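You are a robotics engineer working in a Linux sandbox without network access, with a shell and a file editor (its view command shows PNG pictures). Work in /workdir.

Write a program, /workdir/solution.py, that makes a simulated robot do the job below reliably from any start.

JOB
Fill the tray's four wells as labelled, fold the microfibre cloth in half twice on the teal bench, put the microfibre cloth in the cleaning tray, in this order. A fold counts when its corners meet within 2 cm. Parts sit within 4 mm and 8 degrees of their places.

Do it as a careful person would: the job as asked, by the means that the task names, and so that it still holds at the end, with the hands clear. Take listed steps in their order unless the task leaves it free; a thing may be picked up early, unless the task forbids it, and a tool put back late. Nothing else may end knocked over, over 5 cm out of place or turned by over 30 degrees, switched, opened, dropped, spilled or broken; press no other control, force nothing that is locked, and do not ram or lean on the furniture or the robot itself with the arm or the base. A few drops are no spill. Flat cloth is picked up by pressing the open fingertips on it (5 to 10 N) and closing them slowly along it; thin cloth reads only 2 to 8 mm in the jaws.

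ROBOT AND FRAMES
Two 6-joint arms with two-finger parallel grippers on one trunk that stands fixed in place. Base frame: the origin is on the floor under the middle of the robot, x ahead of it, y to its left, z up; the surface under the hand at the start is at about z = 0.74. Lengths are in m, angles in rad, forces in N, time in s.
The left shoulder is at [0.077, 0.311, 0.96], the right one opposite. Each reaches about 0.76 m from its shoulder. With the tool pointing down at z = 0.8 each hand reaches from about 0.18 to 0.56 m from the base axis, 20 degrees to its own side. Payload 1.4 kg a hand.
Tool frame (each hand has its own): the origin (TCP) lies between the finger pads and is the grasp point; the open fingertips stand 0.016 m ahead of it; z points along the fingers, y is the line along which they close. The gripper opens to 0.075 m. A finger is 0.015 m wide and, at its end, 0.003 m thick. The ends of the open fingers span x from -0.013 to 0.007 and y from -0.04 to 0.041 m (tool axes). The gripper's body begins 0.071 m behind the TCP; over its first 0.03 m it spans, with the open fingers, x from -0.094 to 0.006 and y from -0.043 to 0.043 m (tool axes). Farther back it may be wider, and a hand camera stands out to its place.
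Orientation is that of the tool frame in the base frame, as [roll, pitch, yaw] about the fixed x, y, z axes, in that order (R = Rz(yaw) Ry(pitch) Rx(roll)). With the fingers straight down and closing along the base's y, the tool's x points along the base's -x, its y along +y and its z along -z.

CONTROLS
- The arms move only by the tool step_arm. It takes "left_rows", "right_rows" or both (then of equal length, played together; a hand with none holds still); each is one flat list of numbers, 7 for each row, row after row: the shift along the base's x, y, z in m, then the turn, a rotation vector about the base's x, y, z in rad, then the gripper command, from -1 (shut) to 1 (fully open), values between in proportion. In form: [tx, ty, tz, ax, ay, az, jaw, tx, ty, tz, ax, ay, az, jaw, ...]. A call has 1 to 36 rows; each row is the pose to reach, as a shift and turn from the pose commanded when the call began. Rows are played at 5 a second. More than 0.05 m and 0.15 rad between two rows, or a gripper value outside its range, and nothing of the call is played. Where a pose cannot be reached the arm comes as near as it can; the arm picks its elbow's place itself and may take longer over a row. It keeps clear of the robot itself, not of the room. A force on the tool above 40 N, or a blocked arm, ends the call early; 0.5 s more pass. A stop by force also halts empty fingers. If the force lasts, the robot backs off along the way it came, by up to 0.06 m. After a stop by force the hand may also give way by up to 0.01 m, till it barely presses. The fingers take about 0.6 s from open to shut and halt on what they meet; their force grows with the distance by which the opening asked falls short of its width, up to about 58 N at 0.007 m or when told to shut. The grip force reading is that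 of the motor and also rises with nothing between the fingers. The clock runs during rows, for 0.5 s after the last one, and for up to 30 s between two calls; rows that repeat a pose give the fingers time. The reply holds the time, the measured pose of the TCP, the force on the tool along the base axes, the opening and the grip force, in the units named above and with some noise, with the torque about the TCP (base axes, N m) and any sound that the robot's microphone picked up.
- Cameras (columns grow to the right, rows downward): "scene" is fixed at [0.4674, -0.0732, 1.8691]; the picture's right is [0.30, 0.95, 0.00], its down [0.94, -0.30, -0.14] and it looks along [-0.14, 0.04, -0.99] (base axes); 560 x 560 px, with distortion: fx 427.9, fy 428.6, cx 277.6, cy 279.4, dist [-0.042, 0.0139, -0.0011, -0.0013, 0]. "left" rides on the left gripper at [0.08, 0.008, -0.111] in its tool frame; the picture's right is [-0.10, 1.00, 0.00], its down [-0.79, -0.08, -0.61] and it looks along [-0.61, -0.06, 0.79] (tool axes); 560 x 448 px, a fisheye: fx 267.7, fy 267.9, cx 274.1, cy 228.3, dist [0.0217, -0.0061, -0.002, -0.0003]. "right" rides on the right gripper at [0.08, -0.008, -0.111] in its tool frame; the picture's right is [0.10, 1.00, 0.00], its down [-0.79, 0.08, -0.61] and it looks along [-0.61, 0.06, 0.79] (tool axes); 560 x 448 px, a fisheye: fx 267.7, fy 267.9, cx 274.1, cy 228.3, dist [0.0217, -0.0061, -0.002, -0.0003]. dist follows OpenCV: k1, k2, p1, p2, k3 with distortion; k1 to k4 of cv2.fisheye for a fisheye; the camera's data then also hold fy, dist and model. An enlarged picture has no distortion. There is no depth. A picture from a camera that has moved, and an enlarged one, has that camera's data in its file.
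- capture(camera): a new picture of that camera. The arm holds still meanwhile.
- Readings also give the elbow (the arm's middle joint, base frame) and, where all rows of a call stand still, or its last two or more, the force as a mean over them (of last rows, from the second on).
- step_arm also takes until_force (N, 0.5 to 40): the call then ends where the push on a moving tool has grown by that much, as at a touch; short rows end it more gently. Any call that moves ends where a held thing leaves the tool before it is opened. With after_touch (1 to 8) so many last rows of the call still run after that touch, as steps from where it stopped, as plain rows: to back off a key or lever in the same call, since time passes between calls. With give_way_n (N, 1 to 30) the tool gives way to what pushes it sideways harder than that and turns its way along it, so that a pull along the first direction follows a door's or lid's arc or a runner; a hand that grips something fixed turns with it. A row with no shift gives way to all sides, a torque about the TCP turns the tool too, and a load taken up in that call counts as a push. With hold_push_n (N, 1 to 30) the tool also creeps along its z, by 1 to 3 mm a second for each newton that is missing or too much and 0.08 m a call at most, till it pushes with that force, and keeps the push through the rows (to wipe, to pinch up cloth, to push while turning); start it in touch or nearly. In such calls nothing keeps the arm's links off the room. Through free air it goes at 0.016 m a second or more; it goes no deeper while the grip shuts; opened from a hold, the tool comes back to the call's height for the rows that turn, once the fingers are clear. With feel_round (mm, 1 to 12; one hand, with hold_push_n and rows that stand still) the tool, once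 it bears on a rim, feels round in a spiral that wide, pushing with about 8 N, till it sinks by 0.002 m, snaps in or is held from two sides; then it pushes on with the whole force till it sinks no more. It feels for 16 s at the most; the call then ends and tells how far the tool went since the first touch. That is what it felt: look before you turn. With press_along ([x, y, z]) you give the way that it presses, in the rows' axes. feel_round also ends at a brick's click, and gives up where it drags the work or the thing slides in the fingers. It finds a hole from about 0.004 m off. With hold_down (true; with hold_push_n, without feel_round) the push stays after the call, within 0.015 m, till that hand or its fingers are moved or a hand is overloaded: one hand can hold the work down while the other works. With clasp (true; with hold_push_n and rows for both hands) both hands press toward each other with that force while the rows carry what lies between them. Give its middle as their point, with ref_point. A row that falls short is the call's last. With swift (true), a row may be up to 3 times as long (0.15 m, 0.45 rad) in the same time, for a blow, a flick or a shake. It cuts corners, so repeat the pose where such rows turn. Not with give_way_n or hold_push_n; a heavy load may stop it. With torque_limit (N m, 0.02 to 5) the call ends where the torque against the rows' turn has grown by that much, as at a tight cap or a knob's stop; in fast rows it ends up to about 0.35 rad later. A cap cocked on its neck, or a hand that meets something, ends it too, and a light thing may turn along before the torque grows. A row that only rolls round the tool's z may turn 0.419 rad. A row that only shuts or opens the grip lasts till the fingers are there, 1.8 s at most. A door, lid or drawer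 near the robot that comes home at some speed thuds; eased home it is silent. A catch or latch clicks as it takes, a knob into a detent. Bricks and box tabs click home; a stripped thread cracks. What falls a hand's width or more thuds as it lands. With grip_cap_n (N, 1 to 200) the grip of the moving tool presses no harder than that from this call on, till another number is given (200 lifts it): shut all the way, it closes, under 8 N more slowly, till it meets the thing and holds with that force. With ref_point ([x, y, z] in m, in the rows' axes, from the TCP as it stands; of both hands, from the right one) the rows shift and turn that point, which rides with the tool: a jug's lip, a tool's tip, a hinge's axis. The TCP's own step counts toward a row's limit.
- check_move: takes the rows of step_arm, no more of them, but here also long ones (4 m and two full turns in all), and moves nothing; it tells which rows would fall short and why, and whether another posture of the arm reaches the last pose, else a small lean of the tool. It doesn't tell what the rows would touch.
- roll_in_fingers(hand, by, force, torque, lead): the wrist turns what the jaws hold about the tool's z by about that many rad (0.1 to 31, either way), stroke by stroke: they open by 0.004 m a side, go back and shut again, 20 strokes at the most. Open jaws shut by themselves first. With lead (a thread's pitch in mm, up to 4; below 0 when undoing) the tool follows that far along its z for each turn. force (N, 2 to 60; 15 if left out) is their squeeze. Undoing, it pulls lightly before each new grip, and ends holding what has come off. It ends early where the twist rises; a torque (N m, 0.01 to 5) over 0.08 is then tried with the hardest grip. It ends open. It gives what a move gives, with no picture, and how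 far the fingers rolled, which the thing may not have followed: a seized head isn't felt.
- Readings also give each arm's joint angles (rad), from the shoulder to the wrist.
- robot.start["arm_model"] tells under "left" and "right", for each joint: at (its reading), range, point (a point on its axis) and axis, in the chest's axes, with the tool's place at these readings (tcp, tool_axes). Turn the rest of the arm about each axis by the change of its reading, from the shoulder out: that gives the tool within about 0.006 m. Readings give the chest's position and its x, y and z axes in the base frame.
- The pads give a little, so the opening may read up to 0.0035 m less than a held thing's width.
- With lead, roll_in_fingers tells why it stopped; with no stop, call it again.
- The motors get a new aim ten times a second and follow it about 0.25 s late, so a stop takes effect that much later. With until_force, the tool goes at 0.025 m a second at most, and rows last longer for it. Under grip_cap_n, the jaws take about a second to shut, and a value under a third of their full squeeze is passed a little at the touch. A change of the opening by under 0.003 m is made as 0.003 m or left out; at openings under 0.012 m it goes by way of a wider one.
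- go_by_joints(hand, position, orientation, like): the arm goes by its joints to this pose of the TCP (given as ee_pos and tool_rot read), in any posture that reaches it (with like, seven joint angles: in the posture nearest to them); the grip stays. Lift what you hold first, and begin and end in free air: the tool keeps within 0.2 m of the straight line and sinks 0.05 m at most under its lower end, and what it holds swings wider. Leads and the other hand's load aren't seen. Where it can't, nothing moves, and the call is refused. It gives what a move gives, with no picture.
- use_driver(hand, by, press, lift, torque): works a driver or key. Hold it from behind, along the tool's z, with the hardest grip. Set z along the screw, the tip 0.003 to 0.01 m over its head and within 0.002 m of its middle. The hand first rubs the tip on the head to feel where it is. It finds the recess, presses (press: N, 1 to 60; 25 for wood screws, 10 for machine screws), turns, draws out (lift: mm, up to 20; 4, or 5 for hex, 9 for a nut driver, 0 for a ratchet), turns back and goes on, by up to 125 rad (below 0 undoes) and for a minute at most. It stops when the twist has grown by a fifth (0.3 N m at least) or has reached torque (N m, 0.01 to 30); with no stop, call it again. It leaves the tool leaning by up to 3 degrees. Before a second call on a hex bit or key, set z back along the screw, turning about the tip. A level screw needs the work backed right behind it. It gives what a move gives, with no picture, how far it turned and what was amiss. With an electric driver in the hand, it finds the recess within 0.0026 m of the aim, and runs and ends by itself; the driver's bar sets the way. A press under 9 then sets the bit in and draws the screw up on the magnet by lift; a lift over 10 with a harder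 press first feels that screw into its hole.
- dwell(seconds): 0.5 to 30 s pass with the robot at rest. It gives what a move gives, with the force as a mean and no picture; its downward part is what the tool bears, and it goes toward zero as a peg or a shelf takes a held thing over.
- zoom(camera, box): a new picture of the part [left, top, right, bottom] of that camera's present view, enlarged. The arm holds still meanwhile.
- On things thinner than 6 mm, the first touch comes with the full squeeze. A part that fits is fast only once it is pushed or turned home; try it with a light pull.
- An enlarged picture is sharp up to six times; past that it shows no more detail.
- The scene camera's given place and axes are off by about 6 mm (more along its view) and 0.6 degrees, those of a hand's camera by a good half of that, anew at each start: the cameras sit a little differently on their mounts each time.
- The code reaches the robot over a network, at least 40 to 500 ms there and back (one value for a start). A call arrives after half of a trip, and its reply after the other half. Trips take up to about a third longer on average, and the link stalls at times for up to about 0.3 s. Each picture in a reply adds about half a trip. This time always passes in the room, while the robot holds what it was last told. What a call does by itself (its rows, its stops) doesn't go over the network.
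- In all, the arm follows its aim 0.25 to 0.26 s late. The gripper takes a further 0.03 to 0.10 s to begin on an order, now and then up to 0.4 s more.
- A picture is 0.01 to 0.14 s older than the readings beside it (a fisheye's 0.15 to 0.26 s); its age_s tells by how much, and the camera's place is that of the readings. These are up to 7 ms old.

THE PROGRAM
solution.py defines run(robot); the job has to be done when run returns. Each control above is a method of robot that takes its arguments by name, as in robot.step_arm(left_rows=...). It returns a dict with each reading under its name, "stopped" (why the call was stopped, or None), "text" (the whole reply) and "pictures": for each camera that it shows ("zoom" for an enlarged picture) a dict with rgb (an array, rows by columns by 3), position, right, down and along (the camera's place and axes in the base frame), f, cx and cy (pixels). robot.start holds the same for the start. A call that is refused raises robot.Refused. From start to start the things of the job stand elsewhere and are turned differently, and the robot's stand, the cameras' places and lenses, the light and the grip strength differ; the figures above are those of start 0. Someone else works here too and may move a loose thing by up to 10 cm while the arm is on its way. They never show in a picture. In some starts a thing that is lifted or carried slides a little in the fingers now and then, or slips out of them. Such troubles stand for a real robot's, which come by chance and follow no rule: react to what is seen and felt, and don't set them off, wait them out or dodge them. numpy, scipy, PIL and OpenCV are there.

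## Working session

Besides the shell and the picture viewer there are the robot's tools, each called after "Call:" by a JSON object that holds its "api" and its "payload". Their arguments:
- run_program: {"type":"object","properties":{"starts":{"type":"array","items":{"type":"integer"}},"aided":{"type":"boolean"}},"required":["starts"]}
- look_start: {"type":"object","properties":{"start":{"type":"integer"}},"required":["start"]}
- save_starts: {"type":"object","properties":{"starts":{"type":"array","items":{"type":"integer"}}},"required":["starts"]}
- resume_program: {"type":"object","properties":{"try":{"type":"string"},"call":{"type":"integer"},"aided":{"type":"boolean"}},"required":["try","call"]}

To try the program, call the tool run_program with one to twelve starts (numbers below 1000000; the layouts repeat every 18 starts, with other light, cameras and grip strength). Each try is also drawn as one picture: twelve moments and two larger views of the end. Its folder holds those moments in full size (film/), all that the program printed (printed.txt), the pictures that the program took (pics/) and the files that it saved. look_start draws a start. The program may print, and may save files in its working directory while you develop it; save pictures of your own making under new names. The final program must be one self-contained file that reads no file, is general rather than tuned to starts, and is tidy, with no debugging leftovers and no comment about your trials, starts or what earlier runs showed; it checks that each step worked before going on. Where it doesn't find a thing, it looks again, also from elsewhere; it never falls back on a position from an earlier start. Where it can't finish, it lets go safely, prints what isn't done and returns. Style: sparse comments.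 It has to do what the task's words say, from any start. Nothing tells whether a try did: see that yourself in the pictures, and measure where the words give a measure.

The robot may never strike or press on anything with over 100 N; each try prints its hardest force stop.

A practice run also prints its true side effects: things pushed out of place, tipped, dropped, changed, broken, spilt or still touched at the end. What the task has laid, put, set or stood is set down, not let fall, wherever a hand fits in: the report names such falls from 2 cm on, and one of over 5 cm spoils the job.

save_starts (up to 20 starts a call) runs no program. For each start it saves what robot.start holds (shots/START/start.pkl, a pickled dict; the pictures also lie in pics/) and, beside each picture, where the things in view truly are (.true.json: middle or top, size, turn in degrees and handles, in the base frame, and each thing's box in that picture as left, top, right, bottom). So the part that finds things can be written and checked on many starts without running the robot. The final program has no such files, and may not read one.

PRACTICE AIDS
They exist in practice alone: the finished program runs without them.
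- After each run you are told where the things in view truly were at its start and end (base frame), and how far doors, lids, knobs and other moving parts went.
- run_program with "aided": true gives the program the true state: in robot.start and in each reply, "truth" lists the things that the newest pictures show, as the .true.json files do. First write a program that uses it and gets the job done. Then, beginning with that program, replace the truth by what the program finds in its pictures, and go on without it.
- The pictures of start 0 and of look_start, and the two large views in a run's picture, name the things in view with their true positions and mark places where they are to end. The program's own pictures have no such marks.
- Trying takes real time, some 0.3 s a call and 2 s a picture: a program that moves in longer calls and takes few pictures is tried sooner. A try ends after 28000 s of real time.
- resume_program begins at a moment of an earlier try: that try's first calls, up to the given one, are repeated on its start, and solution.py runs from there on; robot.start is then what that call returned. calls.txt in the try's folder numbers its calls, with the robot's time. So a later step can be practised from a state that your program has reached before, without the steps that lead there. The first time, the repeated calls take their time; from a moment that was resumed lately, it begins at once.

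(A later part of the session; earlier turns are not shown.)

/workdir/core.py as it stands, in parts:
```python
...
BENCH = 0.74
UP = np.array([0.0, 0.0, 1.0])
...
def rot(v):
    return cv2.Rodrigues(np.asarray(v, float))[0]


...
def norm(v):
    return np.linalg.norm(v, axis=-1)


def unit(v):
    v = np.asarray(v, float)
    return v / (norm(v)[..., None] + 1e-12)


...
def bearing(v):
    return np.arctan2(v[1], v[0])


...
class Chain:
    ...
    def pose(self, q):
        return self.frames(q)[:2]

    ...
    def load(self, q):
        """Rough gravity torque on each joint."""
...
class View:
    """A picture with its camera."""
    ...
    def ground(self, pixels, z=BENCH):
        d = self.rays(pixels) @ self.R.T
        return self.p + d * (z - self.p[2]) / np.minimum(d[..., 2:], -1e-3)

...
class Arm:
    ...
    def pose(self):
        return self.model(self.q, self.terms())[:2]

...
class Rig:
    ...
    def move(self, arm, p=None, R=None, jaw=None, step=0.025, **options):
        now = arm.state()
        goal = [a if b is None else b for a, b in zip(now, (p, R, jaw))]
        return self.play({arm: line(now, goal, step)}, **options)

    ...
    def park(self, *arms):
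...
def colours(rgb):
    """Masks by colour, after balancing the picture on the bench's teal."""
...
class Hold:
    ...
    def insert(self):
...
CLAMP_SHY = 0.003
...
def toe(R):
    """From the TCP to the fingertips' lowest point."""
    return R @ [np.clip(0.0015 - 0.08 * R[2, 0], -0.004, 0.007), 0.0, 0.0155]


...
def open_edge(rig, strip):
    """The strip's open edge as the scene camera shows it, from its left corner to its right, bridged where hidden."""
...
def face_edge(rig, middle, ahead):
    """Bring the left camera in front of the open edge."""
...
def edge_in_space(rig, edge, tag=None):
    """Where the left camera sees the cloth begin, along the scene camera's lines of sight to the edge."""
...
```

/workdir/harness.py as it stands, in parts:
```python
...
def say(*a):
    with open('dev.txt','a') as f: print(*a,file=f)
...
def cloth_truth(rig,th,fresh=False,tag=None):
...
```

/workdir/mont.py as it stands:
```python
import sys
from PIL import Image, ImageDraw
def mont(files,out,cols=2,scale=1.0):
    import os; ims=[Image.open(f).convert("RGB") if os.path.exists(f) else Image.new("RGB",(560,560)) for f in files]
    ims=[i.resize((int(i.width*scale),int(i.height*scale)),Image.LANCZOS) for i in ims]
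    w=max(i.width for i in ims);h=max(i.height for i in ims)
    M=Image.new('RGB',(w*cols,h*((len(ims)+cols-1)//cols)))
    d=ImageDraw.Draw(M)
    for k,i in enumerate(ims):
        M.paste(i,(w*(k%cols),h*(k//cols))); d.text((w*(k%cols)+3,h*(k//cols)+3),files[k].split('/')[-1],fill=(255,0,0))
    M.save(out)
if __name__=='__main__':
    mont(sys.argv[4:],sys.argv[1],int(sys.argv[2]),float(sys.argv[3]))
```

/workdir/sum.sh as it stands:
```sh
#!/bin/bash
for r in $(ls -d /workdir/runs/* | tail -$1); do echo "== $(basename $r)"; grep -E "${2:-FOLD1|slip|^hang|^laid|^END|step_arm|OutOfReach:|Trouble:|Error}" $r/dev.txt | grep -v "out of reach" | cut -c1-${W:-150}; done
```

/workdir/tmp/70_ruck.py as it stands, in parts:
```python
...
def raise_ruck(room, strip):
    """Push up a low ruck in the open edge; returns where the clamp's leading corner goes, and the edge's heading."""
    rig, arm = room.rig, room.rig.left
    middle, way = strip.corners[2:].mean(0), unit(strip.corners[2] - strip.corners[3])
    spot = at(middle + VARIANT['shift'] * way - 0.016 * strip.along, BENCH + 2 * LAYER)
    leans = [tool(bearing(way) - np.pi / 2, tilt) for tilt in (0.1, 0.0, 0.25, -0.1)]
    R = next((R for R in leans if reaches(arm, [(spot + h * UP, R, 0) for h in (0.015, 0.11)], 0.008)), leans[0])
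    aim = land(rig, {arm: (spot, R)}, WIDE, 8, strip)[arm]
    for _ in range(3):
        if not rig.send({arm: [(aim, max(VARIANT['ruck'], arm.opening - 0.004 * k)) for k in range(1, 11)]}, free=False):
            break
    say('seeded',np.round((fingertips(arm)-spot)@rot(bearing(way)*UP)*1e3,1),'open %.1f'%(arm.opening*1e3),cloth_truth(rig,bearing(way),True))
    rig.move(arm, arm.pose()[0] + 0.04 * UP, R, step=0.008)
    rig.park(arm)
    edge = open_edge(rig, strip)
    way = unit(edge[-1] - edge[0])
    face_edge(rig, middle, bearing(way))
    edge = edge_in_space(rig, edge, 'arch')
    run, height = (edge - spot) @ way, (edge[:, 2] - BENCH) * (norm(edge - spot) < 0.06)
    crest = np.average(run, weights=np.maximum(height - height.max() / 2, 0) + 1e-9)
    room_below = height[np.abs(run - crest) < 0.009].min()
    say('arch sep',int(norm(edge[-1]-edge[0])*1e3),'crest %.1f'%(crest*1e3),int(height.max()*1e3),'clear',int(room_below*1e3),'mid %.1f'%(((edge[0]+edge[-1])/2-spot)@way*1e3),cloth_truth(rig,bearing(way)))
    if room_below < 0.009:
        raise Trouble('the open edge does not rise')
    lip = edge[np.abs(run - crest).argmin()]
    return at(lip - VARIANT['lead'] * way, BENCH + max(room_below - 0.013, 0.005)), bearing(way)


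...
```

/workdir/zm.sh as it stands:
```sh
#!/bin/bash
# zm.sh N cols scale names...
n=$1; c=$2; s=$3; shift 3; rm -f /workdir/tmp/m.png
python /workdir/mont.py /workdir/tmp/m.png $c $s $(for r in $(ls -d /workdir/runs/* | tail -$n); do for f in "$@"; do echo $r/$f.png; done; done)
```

Call:
{"api": "run_program", "payload": {"starts": [397,398,399,355,356,357], "aided": true}}

```text
start 397: the program ran to its end; ended at 335 s after 141 calls; force stops 0; side effects: ct blower on the floor; ct bottle on the floor; ct brush on the floor; ct blower was dropped, not set down; ct bottle was dropped, not set down; picture: runs/162_start397/film.png
truly, at the start (base frame, m): air blower middle [0.397, 0.367, 0.792], turned -165.0 degrees; screen cleaner middle [0.509, 0.387, 0.794], turned -177.0 degrees; dust brush middle [0.598, 0.407, 0.781], turned 33.0 degrees; swab tube middle [0.481, 0.241, 0.779], turned -53.0 degrees; microfibre cloth middle [0.521, 0.056, 0.742], its own corners [[0.339, 0.185, 0.741], [0.389, -0.124, 0.741], [0.703, -0.069, 0.741], [0.652, 0.231, 0.741]], 99% lying open; teal bench top [0.598, -0.275, 0.74], turned -90.0 degrees; tray top [0.413, -0.265, 0.744], turned -90.0 degrees; cleaning tray middle [0.45, -0.265, 0.754], turned -90.0 degrees
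truly, at the end (base frame, m): dust brush middle [0.578, 0.718, 0.013], turned 151.0 degrees; swab tube middle [0.586, 0.342, 0.749], turned 176.0 degrees; microfibre cloth middle [0.375, 0.068, 0.746], its own corners [[0.444, 0.152, 0.741], [0.438, 0.154, 0.744], [0.437, 0.155, 0.745], [0.429, 0.146, 0.741]], 24% lying open; teal bench top [0.598, -0.275, 0.74], turned -90.0 degrees; tray top [0.413, -0.265, 0.744], turned -90.0 degrees; bridge bar middle [0.314, -0.665, 0.745], turned -90.0 degrees; thumb nut middle [0.37, -0.665, 0.747], turned 0.0 degrees; white phone middle [0.383, -0.54, 0.745], turned -90.0 degrees; thumb nut middle [0.428, -0.665, 0.747], turned 0.0 degrees; pressure plate middle [0.383, -0.79, 0.748], turned -90.0 degrees

start 398: the program ran to its end; ended at 274 s after 125 calls; force stops 2, the hardest at 40 N; side effects: ct blower on the floor; picture: runs/162_start398/film.png
truly, at the start (base frame, m): air blower middle [0.344, 0.215, 0.792], turned -28.0 degrees; screen cleaner middle [0.293, 0.291, 0.794], turned 150.0 degrees; dust brush middle [0.243, 0.389, 0.781], turned -7.0 degrees; swab tube middle [0.242, 0.263, 0.779], turned -93.0 degrees; microfibre cloth middle [0.389, 0.001, 0.742], its own corners [[0.207, 0.129, 0.741], [0.257, -0.179, 0.741], [0.571, -0.124, 0.741], [0.519, 0.177, 0.741]], 99% lying open; teal bench top [0.498, -0.325, 0.74], turned -90.0 degrees; tray top [0.313, -0.315, 0.744], turned -90.0 degrees; cleaning tray middle [0.35, -0.315, 0.754], turned -90.0 degrees
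truly, at the end (base frame, m): air blower middle [0.023, 0.937, 0.021], turned 161.0 degrees; screen cleaner middle [0.293, 0.291, 0.794], turned 151.0 degrees; dust brush middle [0.243, 0.389, 0.781], turned -7.0 degrees; swab tube middle [0.242, 0.263, 0.779], turned -94.0 degrees; microfibre cloth middle [0.36, 0.052, 0.747], its own corners [[0.413, 0.135, 0.742], [0.44, 0.133, 0.741], [0.426, 0.139, 0.741], [0.405, 0.135, 0.741]], 25% lying open; teal bench top [0.498, -0.325, 0.74], turned -90.0 degrees; tray top [0.313, -0.315, 0.744], turned -90.0 degrees; bridge bar middle [0.214, -0.715, 0.745], turned -90.0 degrees; white phone middle [0.283, -0.59, 0.745], turned -90.0 degrees; thumb nut middle [0.27, -0.715, 0.747], turned 0.0 degrees; thumb nut middle [0.328, -0.715, 0.747], turned 0.0 degrees; pressure plate middle [0.283, -0.84, 0.748], turned -90.0 degrees; green pad middle [0.423, -0.55, 0.744], turned 0.0 degrees; cleaning tray middle [0.35, -0.315, 0.754], turned -90.0 degrees

start 399: the program ran to its end; ended at 286 s after 143 calls; force stops 0; side effects: ct blower on the floor; ct swabs on the floor; ct bottle on the floor; ct brush on the floor; ct blower was dropped, not set down; ct bottle was dropped, not set down; picture: runs/162_start399/film.png
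truly, at the start (base frame, m): air blower middle [0.483, 0.302, 0.792], turned 117.0 degrees; screen cleaner middle [0.521, 0.185, 0.794], turned -165.0 degrees; dust brush middle [0.583, 0.19, 0.781], turned -5.0 degrees; swab tube middle [0.464, 0.189, 0.779], turned -64.0 degrees; microfibre cloth middle [0.541, -0.017, 0.742], its own corners [[0.358, 0.111, 0.741], [0.41, -0.198, 0.741], [0.724, -0.141, 0.741], [0.67, 0.159, 0.741]], 99% lying open; teal bench top [0.648, -0.325, 0.74], turned -90.0 degrees; tray top [0.463, -0.315, 0.744], turned -90.0 degrees; cleaning tray middle [0.5, -0.315, 0.754], turned -90.0 degrees
truly, at the end (base frame, m): screen cleaner middle [0.607, 0.717, 0.018], turned -118.0 degrees; microfibre cloth middle [0.383, 0.07, 0.746], its own corners [[0.437, 0.161, 0.743], [0.454, 0.152, 0.742], [0.449, 0.154, 0.745], [0.435, 0.147, 0.741]], 24% lying open; teal bench top [0.648, -0.325, 0.74], turned -90.0 degrees; tray top [0.463, -0.315, 0.744], turned -90.0 degrees; bridge bar middle [0.364, -0.715, 0.745], turned -90.0 degrees; white phone middle [0.433, -0.59, 0.745], turned -90.0 degrees; thumb nut middle [0.42, -0.715, 0.747], turned 0.0 degrees

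start 355: the program ran to its end; ended at 251 s after 123 calls; force stops 1, the hardest at 40 N; side effects: ct blower on the floor; picture: runs/162_start355/film.png
truly, at the start (base frame, m): air blower middle [0.428, 0.336, 0.792], turned -25.0 degrees; screen cleaner middle [0.496, 0.273, 0.794], turned 86.0 degrees; dust brush middle [0.635, 0.372, 0.781], turned 60.0 degrees; swab tube middle [0.427, 0.242, 0.779], turned -82.0 degrees; microfibre cloth middle [0.448, 0.062, 0.742], its own corners [[0.271, 0.198, 0.741], [0.309, -0.113, 0.741], [0.625, -0.07, 0.741], [0.585, 0.232, 0.741]], 99% lying open; teal bench top [0.598, -0.275, 0.74], turned -90.0 degrees; tray top [0.413, -0.265, 0.744], turned -90.0 degrees; cleaning tray middle [0.45, -0.265, 0.754], turned -90.0 degrees
truly, at the end (base frame, m): air blower middle [0.343, 1.133, 0.021], turned 13.0 degrees; screen cleaner middle [0.442, 0.327, 0.758], turned -74.0 degrees; dust brush middle [0.635, 0.372, 0.781], turned 60.0 degrees; swab tube middle [0.355, 0.323, 0.749], turned 158.0 degrees; microfibre cloth middle [0.373, 0.072, 0.748], its own corners [[0.416, 0.174, 0.742], [0.42, 0.159, 0.744], [0.423, 0.159, 0.745], [0.41, 0.161, 0.741]], 23% lying open; teal bench top [0.598, -0.275, 0.74], turned -90.0 degrees; tray top [0.413, -0.265, 0.744], turned -90.0 degrees; bridge bar middle [0.314, -0.665, 0.745], turned -90.0 degrees; white phone middle [0.383, -0.54, 0.745], turned -90.0 degrees; thumb nut middle [0.37, -0.665, 0.747], turned 0.0 degrees; thumb nut middle [0.428, -0.665, 0.747], turned 0.0 degrees; pressure plate middle [0.383, -0.79, 0.748], turned -90.0 degrees

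start 356: the program ran to its end; ended at 379 s after 171 calls; force stops 0; side effects: ct blower on the floor; ct swabs on the floor; ct bottle on the floor; ct brush on the floor; ct blower was dropped, not set down; ct bottle was dropped, not set down; picture: runs/162_start356/film.png
truly, at the start (base frame, m): air blower middle [0.584, 0.35, 0.792], turned -96.0 degrees; screen cleaner middle [0.354, 0.275, 0.794], turned -32.0 degrees; dust brush middle [0.619, 0.184, 0.781], turned 59.0 degrees; swab tube middle [0.491, 0.25, 0.779], turned -61.0 degrees; microfibre cloth middle [0.489, -0.041, 0.742], its own corners [[0.31, 0.091, 0.741], [0.353, -0.218, 0.741], [0.668, -0.17, 0.741], [0.623, 0.131, 0.741]], 99% lying open; teal bench top [0.598, -0.375, 0.74], turned -90.0 degrees; tray top [0.413, -0.365, 0.744], turned -90.0 degrees; cleaning tray middle [0.45, -0.365, 0.754], turned -90.0 degrees
truly, at the end (base frame, m): air blower middle [0.624, 0.809, 0.021], turned 33.0 degrees; screen cleaner middle [0.35, 0.653, 0.018], turned -1.0 degrees; microfibre cloth middle [0.379, 0.071, 0.745], its own corners [[0.441, 0.161, 0.742], [0.443, 0.155, 0.744], [0.436, 0.157, 0.746], [0.441, 0.149, 0.741]], 24% lying open; teal bench top [0.598, -0.375, 0.74], turned -90.0 degrees; tray top [0.413, -0.365, 0.744], turned -90.0 degrees; white phone middle [0.383, -0.64, 0.745], turned -90.0 degrees; bridge bar middle [0.314, -0.765, 0.745], turned -90.0 degrees; thumb nut middle [0.37, -0.765, 0.747], turned 0.0 degrees; thumb nut middle [0.428, -0.765, 0.747], turned 0.0 degrees

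start 357: the program ran to its end; ended at 285 s after 133 calls; force stops 0; side effects: ct bottle on the floor; picture: runs/162_start357/film.png
truly, at the start (base frame, m): air blower middle [0.669, 0.266, 0.792], turned -78.0 degrees; screen cleaner middle [0.451, 0.274, 0.794], turned 174.0 degrees; dust brush middle [0.303, 0.259, 0.781], turned 77.0 degrees; swab tube middle [0.464, 0.15, 0.779], turned -97.0 degrees; microfibre cloth middle [0.502, -0.039, 0.742], its own corners [[0.316, 0.084, 0.741], [0.375, -0.223, 0.741], [0.688, -0.159, 0.741], [0.627, 0.14, 0.741]], 99% lying open; teal bench top [0.598, -0.375, 0.74], turned -90.0 degrees; tray top [0.413, -0.365, 0.744], turned -90.0 degrees; cleaning tray middle [0.45, -0.365, 0.754], turned -90.0 degrees
truly, at the end (base frame, m): air blower middle [0.669, 0.266, 0.792], turned -78.0 degrees; dust brush middle [0.344, 0.337, 0.753], turned 117.0 degrees; swab tube middle [0.488, 0.33, 0.749], turned 162.0 degrees; microfibre cloth middle [0.359, 0.065, 0.746], its own corners [[0.428, 0.143, 0.743], [0.402, 0.164, 0.741], [0.392, 0.164, 0.741], [0.424, 0.134, 0.741]], 26% lying open; teal bench top [0.598, -0.375, 0.74], turned -90.0 degrees; tray top [0.413, -0.365, 0.744], turned -90.0 degrees; white phone middle [0.383, -0.64, 0.745], turned -90.0 degrees; bridge bar middle [0.314, -0.765, 0.745], turned -90.0 degrees; thumb nut middle [0.37, -0.765, 0.747], turned 0.0 degrees; thumb nut middle [0.428, -0.765, 0.747], turned 0.0 degrees
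```

```bash
cd /workdir; W=150 ./sum.sh 6 "STRIP|seeded|arch|^lift|pinched|level|hang|END|Trouble:|Error"; sed -i 's/ims=\[Image.open(f).convert(.RGB.) for f in files\]/import os; ims=[Image.open(f).convert("RGB") if os.path.exists(f) else Image.new("RGB",(560,560)) for f in files]/' mont.py; ./zm.sh 6 6 0.46 seed arch_m side
```

```text
== 162_start355
pinched 3.5 3.3
STRIP [472.  71.] [140. 315.  70.  45.] True max 317 pairs  2  2 along [-1  1  2 -2] across [ 159 -158 -159  158] up [1 1 3 3] mid [496 136]
seeded [-2.3 -2.  -1.7] open 39.6 max 309 pairs  3  2 along [-155  154  154 -153] across [-4  4  5 -5] up [1 1 3 3] mid [491 142]
pinched 8.4 max 284 pairs  6  2 along [-8  8  9 -9] across [ 143 -141 -140  137] up [1 1 3 3] mid [490 120]
lift 36 260
arch 0.036 sep 258 apex -2 41 clear 17
level 61 true [-115. -121.  139.  137.] seen [-119.6  139.9] off 7.1 hands -8.0 open 2.4
hang [[-38, 15, 28, -35], [33, 29, 29, 23], [-136, -109, -107, -138]] [19. 46. 48. 17.]
END [371.  77.] [146. 145.  19.  22.] True max 16 pairs 14  3 along [ 2  1  4 -8] across [11 -5 -6  0] up [2 4 5 1] mid [417 163]
== 162_start356
pinched 2.0 2.9
pinched 3.5 2.6
STRIP [467.  48.] [141. 316.  68.  45.] True max 319 pairs  4  4 along [-2  1  4 -4] across [ 160 -158 -159  157] up [1 1 3 3] mid [494 111]
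seeded [-0.4  0.3 -1.1] open 37.7 max 307 pairs  4  3 along [-154  153  153 -151] across [ 3 -4 -1  2] up [1 1 3 3] mid [498 115]
pinched 4.3 max 305 pairs  4  2 along [0 0 0 0] across [ 153 -151 -152  149] up [1 1 3 3] mid [484  84]
lift 36 287
arch 0.036 sep 286 apex 4 26 clear 9
lift 41 285
arch 0.041 sep 283 apex 6 29 clear 22
level 64 true [-126. -130.  132.  133.] seen [-129.1  134.8] off -0.1 hands -2.9 open 2.6
hang [[-1, 32, 63, -5], [26, 27, 24, 16], [-148, -128, -110, -152]] [ 9. 29. 47.  5.]
END [372.  76.] [153. 145.   7.  23.] True max 12 pairs 12  7 along [ 1  3 -4  0] across [ 5 -1  2 -7] up [2 4 6 1] mid [440 156]
== 162_start357
pinched 3.0 3.0
STRIP [473.  46.] [140. 318.  68.  45.] True max 318 pairs  4  2 along [-1  1  2 -3] across [ 160 -157 -159  157] up [1 1 3 3] mid [498 111]
seeded [-0.9 -0.1 -0.6] open 41.0 max 312 pairs  3  2 along [-157  155  156 -154] across [-1  1  0 -1] up [1 1 3 3] mid [498 114]
pinched 3.4 max 305 pairs  3  5 along [-3  4  0 -2] across [ 153 -152 -150  150] up [1 1 3 3] mid [486  87]
lift 36 289
lift 41 286
arch 0.041 sep 284 apex -15 30 clear 10
lift 46 274
arch 0.046 sep 273 apex -13 41 clear 13
level 55 true [-128. -131.  119.  122.] seen [-129.5  122.6] off -6.5 hands 5.9 open 2.7
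hang [[-5, 36, 35, -18], [7, 34, 32, 1], [-156, -110, -92, -156]] [ 1. 47. 65.  1.]
END [352.  65.] [138. 158.  13.  24.] False max 43 pairs 10 10 along [ 14  -6 -16   8] across [-12  15  17 -20] up [3 1 1 1] mid [412 151]
== 162_start397
pinched 4.1 4.1
STRIP [474.  75.] [141. 318.  68.  45.] True max 319 pairs  4  3 along [ 0  0  2 -2] across [ 160 -157 -159  156] up [1 1 3 3] mid [501 138]
seeded [-1.4 -1.8 -0.7] open 41.4 max 313 pairs  4  3 along [-157  155  156 -154] across [ 1 -1  0  0] up [1 1 3 3] mid [502 141]
pinched 4.5 max 304 pairs  4  2 along [1 0 0 0] across [ 153 -150 -151  149] up [1 1 3 3] mid [487 113]
lift 36 288
lift 41 286
arch 0.041 sep 284 apex 2 30 clear 18
level 63 true [-133. -137.  132.  131.] seen [-136.4  131.9] off -5.3 hands -1.3 open 2.5
hang [[-2, 27, 38, -26], [17, 25, 22, 8], [-152, -118, -114, -151]] [10. 44. 48. 11.]
END [372.  71.] [162. 137.   7.  23.] True max 16 pairs 16  1 along [ 7  1  0 -9] across [-1  2  3 -5] up [1 4 5 1] mid [437 152]
== 162_start398
pinched 3.1 2.6
STRIP [472.  45.] [140. 316.  69.  45.] True max 316 pairs  3  2 along [ 0  1  1 -3] across [ 159 -158 -158  157] up [1 1 3 3] mid [496 110]
seeded [-3.1 -0.2  0.2] open 38.1 max 307 pairs  4  2 along [-155  152  153 -150] across [ 2 -2 -1  1] up [1 1 3 3] mid [501 114]
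pinched 4.2 max 306 pairs  4  8 along [-7  4  9 -7] across [ 153 -154 -148  149] up [1 1 2 3] mid [489  91]
lift 36 285
arch 0.036 sep 283 apex -9 30 clear 11
lift 41 276
arch 0.041 sep 274 apex -9 36 clear 16
level 57 true [-129. -132.  131.  137.] seen [-129.9  131.4] off -2.2 hands -0.7 open 2.6
hang [[1, 36, 35, -20], [24, 23, 30, 16], [-140, -126, -107, -143]] [27. 41. 60. 24.]
END [366.  54.] [164. 136.  11.  24.] True max 35 pairs  8 15 along [ -8  18   6 -16] across [ 1 -6  2  3] up [2 1 1 1] mid [421 136]
== 162_start399
pinched 3.2 3.2
STRIP [472.  46.] [140. 318.  67.  45.] True max 318 pairs  4  2 along [-2  2  3 -3] across [ 160 -158 -158  156] up [1 1 3 3] mid [500 109]
seeded [-0.9 -1.1  0.6] open 39.6 max 310 pairs  4  2 along [-156  154  155 -152] across [ 0  0  0 -1] up [1 1 3 3] mid [501 112]
pinched 4.6 max 304 pairs  4  2 along [-1  0  0  0] across [ 153 -151 -151  149] up [1 1 3 3] mid [487  83]
lift 36 290
lift 41 283
arch 0.041 sep 282 apex 4 32 clear 26
level 63 true [-128. -131.  134.  133.] seen [-130.6  135.4] off -0.6 hands -2.5 open 2.4
hang [[-15, 34, 60, -22], [21, 19, 18, 12], [-143, -125, -113, -142]] [16. 34. 46. 17.]
END [382.  72.] [161. 140.   7.  24.] True max 19 pairs 14  6 along [-6 10  5 -9] across [ 8 -3  0 -5] up [3 2 5 1] mid [444 154]
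```

View /workdir/tmp/m.png

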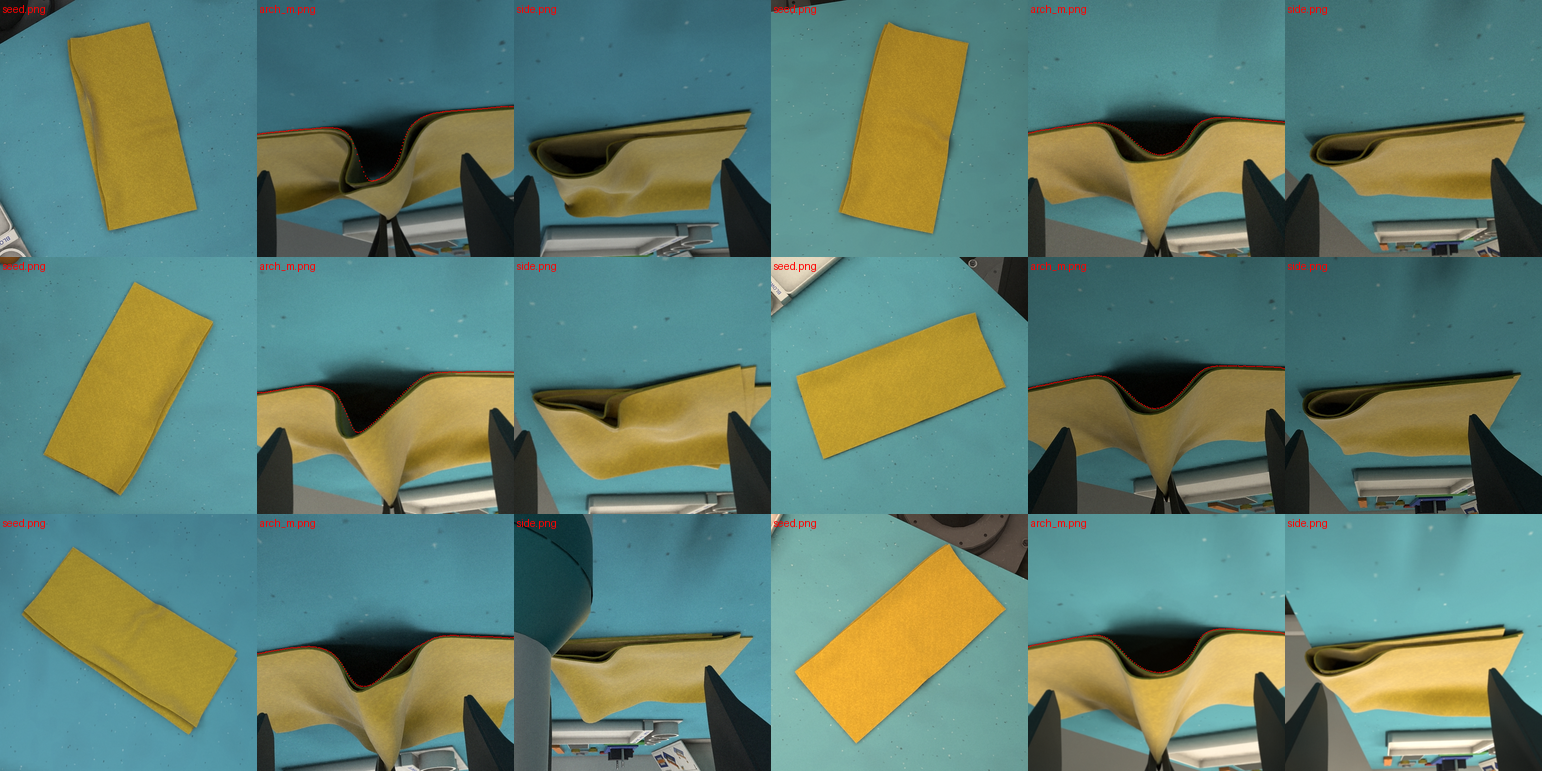

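```bash
cd /workdir; grep CHECKPOINT runs/162_start357/dev.txt; grep -n " 1[6-9][0-9]\.[0-9] s" runs/162_start357/calls.txt | tr '\n' ' ' | cut -c1-900; cat > solution.py <<'E'
import sys; sys.path.insert(0,'/workdir')
from dev import *
def measure(room,strip,tag):
    rig=room.rig; rig.park(rig.left); edge=open_edge(rig,strip); way=unit(edge[-1]-edge[0])
    face_edge(rig, strip.centre + strip.depth / 2 * strip.along, bearing(-strip.across))
    edge = edge_in_space(rig, edge, tag)
    b=(edge-(edge[0]+edge[-1])/2)@way+CLAMP_SHY; h=edge[:,2]-BENCH
    say(tag,'sep',int(norm(edge[-1]-edge[0])*1e3),'apex',int(b[h.argmax()]*1e3),'crest %.1f'%(np.average(b,weights=np.maximum(h-h.max()/2,0)+1e-9)*1e3),int(h.max()*1e3),'clear',int(h[np.abs(b-0.008)<0.011].min()*1e3),'mid %.1f'%(((edge[0]+edge[-1])/2-strip.centre)@way*1e3),cloth_truth(rig,bearing(way)))
@guarded
def run(robot):
    room,strip=load(robot,'162','o'); rig=room.rig; arm=rig.right
    p,R=arm.pose(); tip=p+toe(R)
    def go(h,side=0,yaw=0,fwd=0):
        Q=rot(yaw*UP)@R; rig.move(arm,tip+h*UP+side*strip.across+fwd*strip.along-toe(Q),Q,0.0,step=0.006)
    go(0.036); measure(room,strip,'a')
    go(0.036,0,-0.5); measure(room,strip,'b')
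    go(0.036,0,0.4); measure(room,strip,'c')
    go(0.036); measure(room,strip,'d')
    go(0.025,0.015); measure(room,strip,'e')
    go(0.015,0.04); measure(room,strip,'f')
    go(0.015,-0.02); measure(room,strip,'g')
    go(0.04,0); measure(room,strip,'h')
E
```

```text
CHECKPOINT f1 call 70 t 140.5
CHECKPOINT o call 91 t 188.7
CHECKPOINT g2 call 119 t 248.1
CHECKPOINT f2 call 130 t 277.1
80:80 160.9 s step_arm 81:81 163.5 s step_arm 82:82 168.0 s step_arm 83:83 172.4 s step_arm 84:84 172.6 s zoom 85:85 178.8 s step_arm 86:86 179.0 s capture 87:87 181.3 s step_arm 88:88 182.5 s step_arm 89:89 184.4 s step_arm 90:90 188.7 s step_arm 91:91 188.9 s zoom 92:92 191.6 s step_arm 93:93 191.8 s zoom 94:94 193.3 s step_arm 95:95 193.5 s zoom 96:96 198.2 s step_arm 
```

Call:
{"api": "resume_program", "payload": {"try": "162_start357", "call": 91, "aided": true}}

```text
start 357: the program ran to its end; ended at 369 s after 69 calls; force stops 0; side effects: ct bottle on the floor; ct cloth is still touched; picture: runs/163_start357/film.png
truly, at the start (base frame, m): air blower middle [0.669, 0.266, 0.792], turned -78.0 degrees; screen cleaner middle [0.451, 0.274, 0.794], turned 174.0 degrees; dust brush middle [0.303, 0.259, 0.781], turned 77.0 degrees; swab tube middle [0.464, 0.15, 0.779], turned -97.0 degrees; microfibre cloth middle [0.502, -0.039, 0.742], its own corners [[0.316, 0.084, 0.741], [0.375, -0.223, 0.741], [0.688, -0.159, 0.741], [0.627, 0.14, 0.741]], 99% lying open; teal bench top [0.598, -0.375, 0.74], turned -90.0 degrees; tray top [0.413, -0.365, 0.744], turned -90.0 degrees; cleaning tray middle [0.45, -0.365, 0.754], turned -90.0 degrees
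truly, at the end (base frame, m): air blower middle [0.669, 0.266, 0.792], turned -78.0 degrees; dust brush middle [0.344, 0.337, 0.753], turned 117.0 degrees; swab tube middle [0.488, 0.33, 0.749], turned 162.0 degrees; microfibre cloth middle [0.46, 0.037, 0.751], its own corners [[0.369, 0.14, 0.741], [0.603, 0.041, 0.741], [0.595, 0.039, 0.743], [0.371, 0.141, 0.742]], 34% lying open; teal bench top [0.598, -0.375, 0.74], turned -90.0 degrees; tray top [0.413, -0.365, 0.744], turned -90.0 degrees; cleaning tray middle [0.45, -0.365, 0.754], turned -90.0 degrees
```

```bash
cd /workdir; cut -c1-190 runs/163_start357/dev.txt; ./zm.sh 1 4 0.6 a_m b_m c_m d_m e_m f_m g_m h_m
```

```text
a sep 288 apex -14 crest -10.3 31 clear 10 mid -2.6 max 288 pairs  3  6 along [-144  145  141 -141] across [ 1  1 -3  2] up [1 1 3 2] mid [486  87]
b sep 274 apex -13 crest -12.4 38 clear 3 mid -0.4 max 276 pairs  3  5 along [-138  139  135 -135] across [ 1  1 -3  2] up [1 1 3 2] mid [487  85]
c sep 273 apex -14 crest -11.3 31 clear 8 mid -0.8 max 275 pairs  3  9 along [-136  139  131 -134] across [ 1  2 -4  2] up [1 1 3 3] mid [486  85]
d sep 266 apex -13 crest -14.2 12 clear 1 mid -2.3 max 268 pairs  2  9 along [-133  136  128 -131] across [ 1  1 -5  2] up [1 1 3 3] mid [484  86]
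e sep 266 apex -11 crest -9.9 14 clear 2 mid -3.6 max 268 pairs  2  9 along [-133  136  128 -131] across [ 2  1 -5  2] up [1 1 3 2] mid [482  85]
f sep 257 apex -10 crest -6.7 15 clear 4 mid -12.9 max 258 pairs  2 10 along [-128  131  123 -126] across [ 1  1 -5  3] up [1 1 3 2] mid [476  88]
g sep 254 apex -13 crest -13.1 17 clear 2 mid -5.4 max 254 pairs  2  7 along [-126  128  123 -125] across [ 0  2 -4  2] up [1 1 3 2] mid [484  90]
h sep 252 apex -12 crest -13.0 20 clear 2 mid -5.0 max 254 pairs  2  8 along [-126  128  122 -124] across [ 1  1 -4  2] up [1 1 3 2] mid [484  90]
```

View /workdir/tmp/m.png

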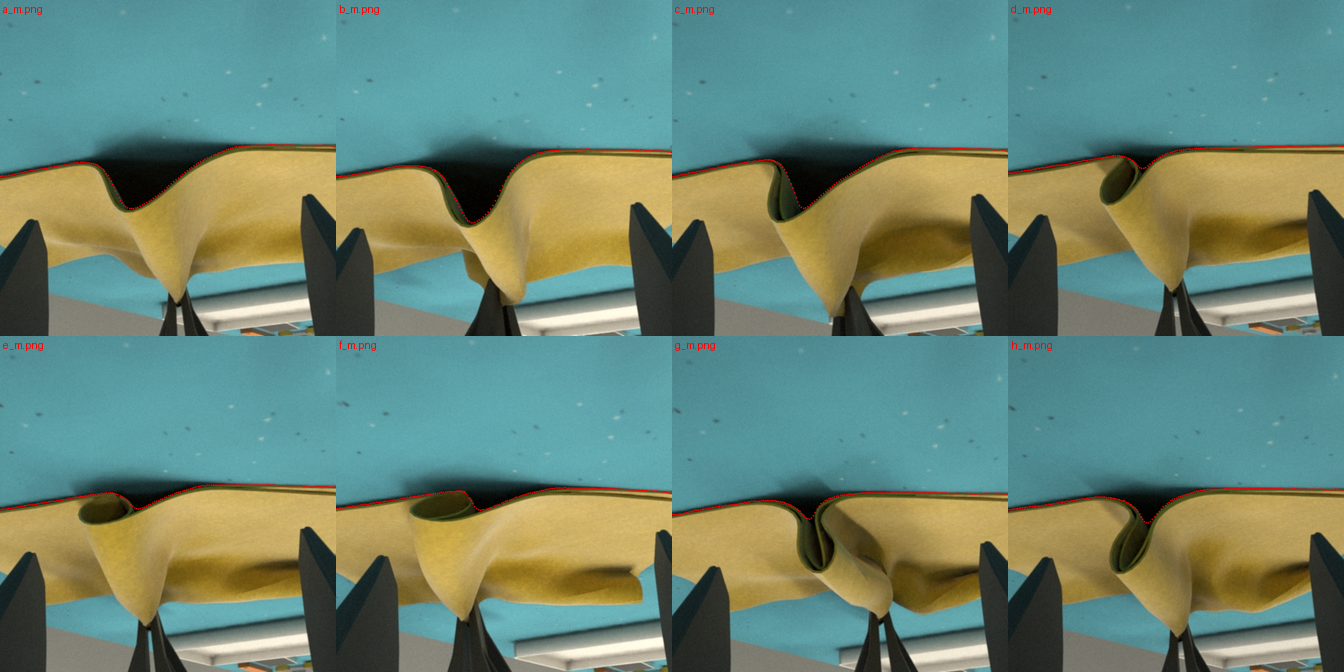

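```bash
cd /workdir; ls runs/149_start326/pics | tail -12 | tr '\n' ' '; python mont.py tmp/m.png 3 0.8 $(ls runs/149_start326/pics/*scene.png | tail -1) $(ls runs/149_start326/pics/*zoom.png | tail -4 | head -1) $(ls runs/148_start317/pics/*scene.png | tail -1); sed -n 60,141p src/45_things.py
```

```text
031_right.json 031_right.png 034_left.json 034_left.png 035_right.json 035_right.png 040_scene.json 040_scene.png 041_scene.json 041_scene.png 042_scene.json 042_scene.png             top = shape.points[shape.paints == paint, 2].max()
            for axis, along, lift in [(UP, band, 0), (UP, top, 0)] + [(way, band, self.girth / 2) for way in circle(24)]:
                feet = view.ground(seeds, BENCH + lift + along * axis[2]) - along * axis
                feet[:, 2] = floor(feet) + lift
                feet = feet[np.isfinite(feet[:, 2])]
                if len(feet):
                    scores = shape.likeness(view, masks, feet, axis, strict=axis[2] < 0.5)
                    found.append((scores.max() + 0.03 * axis[2], feet[scores.argmax()], axis))
        return [guess for guess in sorted(found, key=lambda guess: -guess[0])[:3] if guess[0] > 0.5]


def the_things():
    return [Thing('swab tube', 0, 0.056, 0.018, 32, (1.2, 8.9, 1, 'white'), (63, 9, 0, 'white'), (66, 9.4, 0, 'white'),
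                  (67.1, 9.3, 1, 'blue'), (78.4, 9.2, 1, 'blue')),
            Thing('dust brush', 1, 0.048, 0.024, 40, (0, 11.9, 1, 'red'), (44.8, 11.9, 1, None), (56.5, 11.4, 1, 'black'),
                  (80, 15.6, 0, 'black')),
            Thing('air blower', 3, 0.039, 0.044, 30, (0, 19.8, 1, 'orange'), (3, 21.8, 1, 'orange'), (40, 21.8, 0, 'orange'),
                  (52, 20.5, 0, 'orange'), (62, 16, 0, 'orange'), (72.5, 7.1, 0, 'orange'), (73, 7, 1, 'black'),
                  (104.5, 1.9, 1, 'black')),
            Thing('screen cleaner', 2, 0.060, 0.035, 40, (0, 17.3, 1, 'green'), (26, 17.8, 1, 'white'), (63.6, 17.8, 1, 'green'),
                  (74.6, 17.8, 1, 'green'), (86.3, 10.6, 1, 'white'), (108, 10.5, 0, 'white'))]


class Tray:
    """The cleaning tray; its x axis runs from the basin to the wells."""

    HALF = np.array([0.139, 0.1025])
    RIM, FLOOR, WALL = 0.0275, 0.004, 0.004
    DEPTH = RIM - FLOOR
    BASIN = np.array([-0.037, 0.0, FLOOR])
    WELLS = np.array([[0.111, -0.0807, RIM], [0.111, -0.0372, RIM], [0.111, 0.0152, RIM], [0.111, 0.0725, RIM]])
    BORES = [0.00965, 0.0127, 0.01818, 0.02268]

    def __init__(self, centre, yaw):
        self.p, self.R = at(centre, BENCH), rot(yaw * UP)

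    def place(self, points):
        return self.p + points @ self.R.T

    def bounds(self, margin=0.0):
        return self.place(np.array([[i * (self.HALF[0] + margin), j * (self.HALF[1] + margin), self.RIM]
                                    for i in (-1, 1) for j in (-1, 1)]))

    def distance(self, points):
        local = (points - self.p) @ self.R
        return np.maximum((np.abs(local[..., :2]) - self.HALF).max(-1), local[..., 2] - self.RIM)

    def fit(self, view, things, span, depth=0.0):
        """Refine the pose from the wells' rims; it is kept only if they are there."""
        parts = [(well + r * ring, np.cross(UP, ring), np.full(len(ring), sign))
                 for well, bore in zip(self.WELLS, self.BORES) for r, sign in ((bore, -1), (bore + self.WALL, 1))
                 for ring in [circle(int(2 * np.pi * r / 0.0015))]]
        points, tangents, signs = map(np.concatenate, zip(*parts))
        p, R, pivot = self.p, self.R, self.place(self.WELLS.mean(0))
        spans = np.vstack([shifts(span, X, Y), shifts(depth, UP) if depth else turns(5 * span, UP)])
        priors = np.vstack([shifts(0.01, X, Y), shifts(depth + 1e-5, UP), turns(0.05, UP), turns(depth + 1e-5, X, Y)])
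        for scale in (1, 0.1):
            rims = p + points @ R.T
            seen = np.ones(len(rims), bool)
            for thing in things:
                seen &= ~thing.shape.hides(rims, thing.foot, thing.axis, view.p)
            x, share = snap(view, (rims[seen], tangents[seen] @ R.T, signs[seen]), pivot, scale * spans, priors)
            p, R = moved(p, R, x, pivot)
        self.quality = share
        if share < 0.5:
            return False
        self.p, self.R = p, R
        return True


def tray_guesses(view):
    """Poses of white patches that have the tray's size."""
    white = cv2.morphologyEx(colours(view.rgb)['white'].astype(np.uint8), cv2.MORPH_CLOSE, np.ones((3, 3), np.uint8))
    white = cv2.morphologyEx(white, cv2.MORPH_OPEN, np.ones((2, 2), np.uint8))
    found = []
    for contour in cv2.findContours(white, cv2.RETR_EXTERNAL, cv2.CHAIN_APPROX_NONE)[0]:
        centre, size, turn = cv2.minAreaRect(view.ground(contour[:, 0], BENCH + 0.015)[:, :2].astype(np.float32) * 1000)
        miss = norm(np.sort(size)[::-1] / 2000 - Tray.HALF)
        if miss < 0.03:
            yaw = np.radians(turn + 90 * (size[1] > size[0]))
            found += [(miss + 0.001 * abs(wrap(a)), Tray(np.array(centre) / 1000, a)) for a in (yaw, yaw + np.pi)]
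    return [tray for _, tray in sorted(found, key=lambda entry: entry[0])]
```

View /workdir/tmp/m.png

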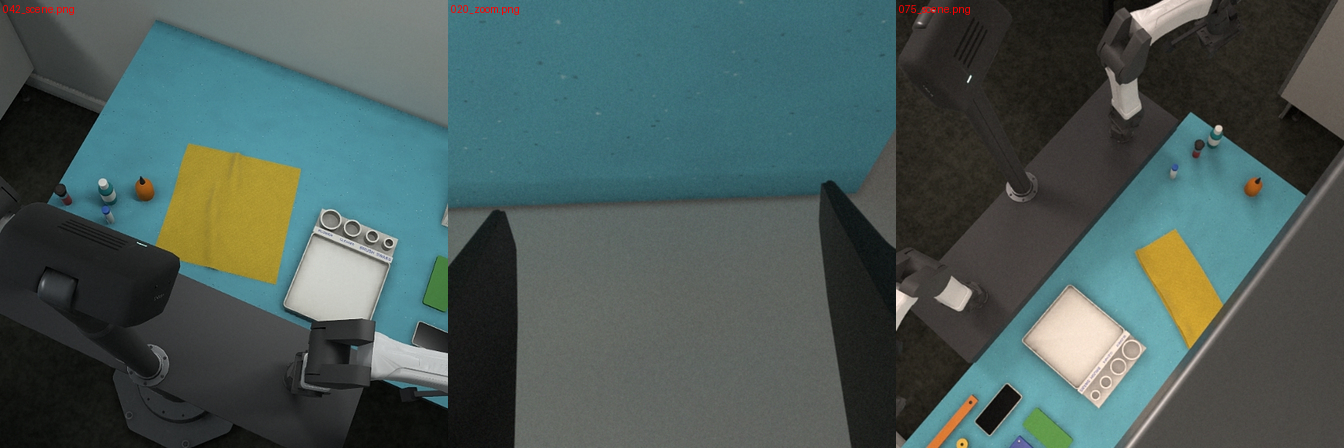

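```bash
cd /workdir; cat > t11.py <<'E'
from core import *
import json,glob
from PIL import Image
f=sorted(glob.glob('runs/149_start326/pics/*scene.png'))[-1]
j=json.load(open(f[:-4]+'.json')); j['rgb']=np.array(Image.open(f).convert('RGB')); view=View(j); print(view.p)
white = cv2.morphologyEx(colours(view.rgb)['white'].astype(np.uint8), cv2.MORPH_CLOSE, np.ones((3, 3), np.uint8))
white = cv2.morphologyEx(white, cv2.MORPH_OPEN, np.ones((2, 2), np.uint8))
for contour in cv2.findContours(white, cv2.RETR_EXTERNAL, cv2.CHAIN_APPROX_NONE)[0]:
    if len(contour)>100: print(cv2.minAreaRect(view.ground(contour[:, 0], BENCH + 0.015)[:, :2].astype(np.float32) * 1000))
cv2.imwrite('tmp/m.png',np.hstack([view.rgb[...,::-1],np.repeat(white[...,None]*255,3,2)]))
E
python t11.py; grep -n "def colours" -A16 src/*.py; grep -n "def teal" -A5 src/*.py
```

```text
[-0.1027 -0.1937  2.0885]
((130.4134521484375, -168.37298583984375), (435.0094299316406, 124.33057403564453), 84.81673431396484)
((309.389404296875, -419.3957214355469), (353.29351806640625, 417.78643798828125), 0.03554964438080788)
((522.6033325195312, 525.5173950195312), (201.9839630126953, 26.956804275512695), 85.14024353027344)
((544.3729248046875, 725.0623779296875), (365.7388610839844, 84.13311004638672), 31.885679244995117)
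((800.9357299804688, 145.0035400390625), (424.37969970703125, 1203.65234375), 24.146703720092773)
src/40_fit.py:66:def colours(rgb):
src/40_fit.py-67-    """Masks by colour, after balancing the picture on the bench's teal."""
src/40_fit.py-68-    bench = teal(rgb)
src/40_fit.py-69-    r, g, b = image = channels(rgb)
src/40_fit.py-70-    if bench.mean() > 0.02:
src/40_fit.py-71-        r, g, b = image * (np.array([70, 125, 140]) / np.percentile(image[:, bench], 60, axis=1))[:, None, None]
src/40_fit.py-72-    top, low = np.maximum(np.maximum(r, g), b), np.minimum(np.minimum(r, g), b)
src/40_fit.py-73-    return dict(orange=(r > 1.4 * g) & (g > 1.45 * b), red=(r > 1.35 * g) & (g <= 1.45 * b) & (r > 1.35 * b),
src/40_fit.py-74-                blue=(b > 1.4 * g) & (b > 1.5 * r), white=(low > 0.62 * top) & (top > 62) & (r > 0.72 * g),
src/40_fit.py-75-                black=(top < 66) & (low > 0.45 * top), green=(r < 0.5 * g) & (b < 1.3 * g))
src/40_fit.py-76-
src/40_fit.py-77-
src/40_fit.py-78-class Shape:
src/40_fit.py-79-    """A turned body: rows of height, radius (mm), whether a line shows there, and the colour from there up."""
src/40_fit.py-80-
src/40_fit.py-81-    def __init__(self, *rows):
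src/40_fit.py-82-        self.z, self.r = np.array([row[:2] for row in rows]).T / 1000
src/20_cam.py:79:def teal(rgb):
src/20_cam.py-80-    r, g, b = channels(rgb, 5)
src/20_cam.py-81-    return (r < 0.82 * g) & (b > 0.75 * g) & (b < 1.4 * g) & (g > 40)
src/20_cam.py-82-
src/20_cam.py-83-
src/20_cam.py-84-def specks(rgb, least):
```

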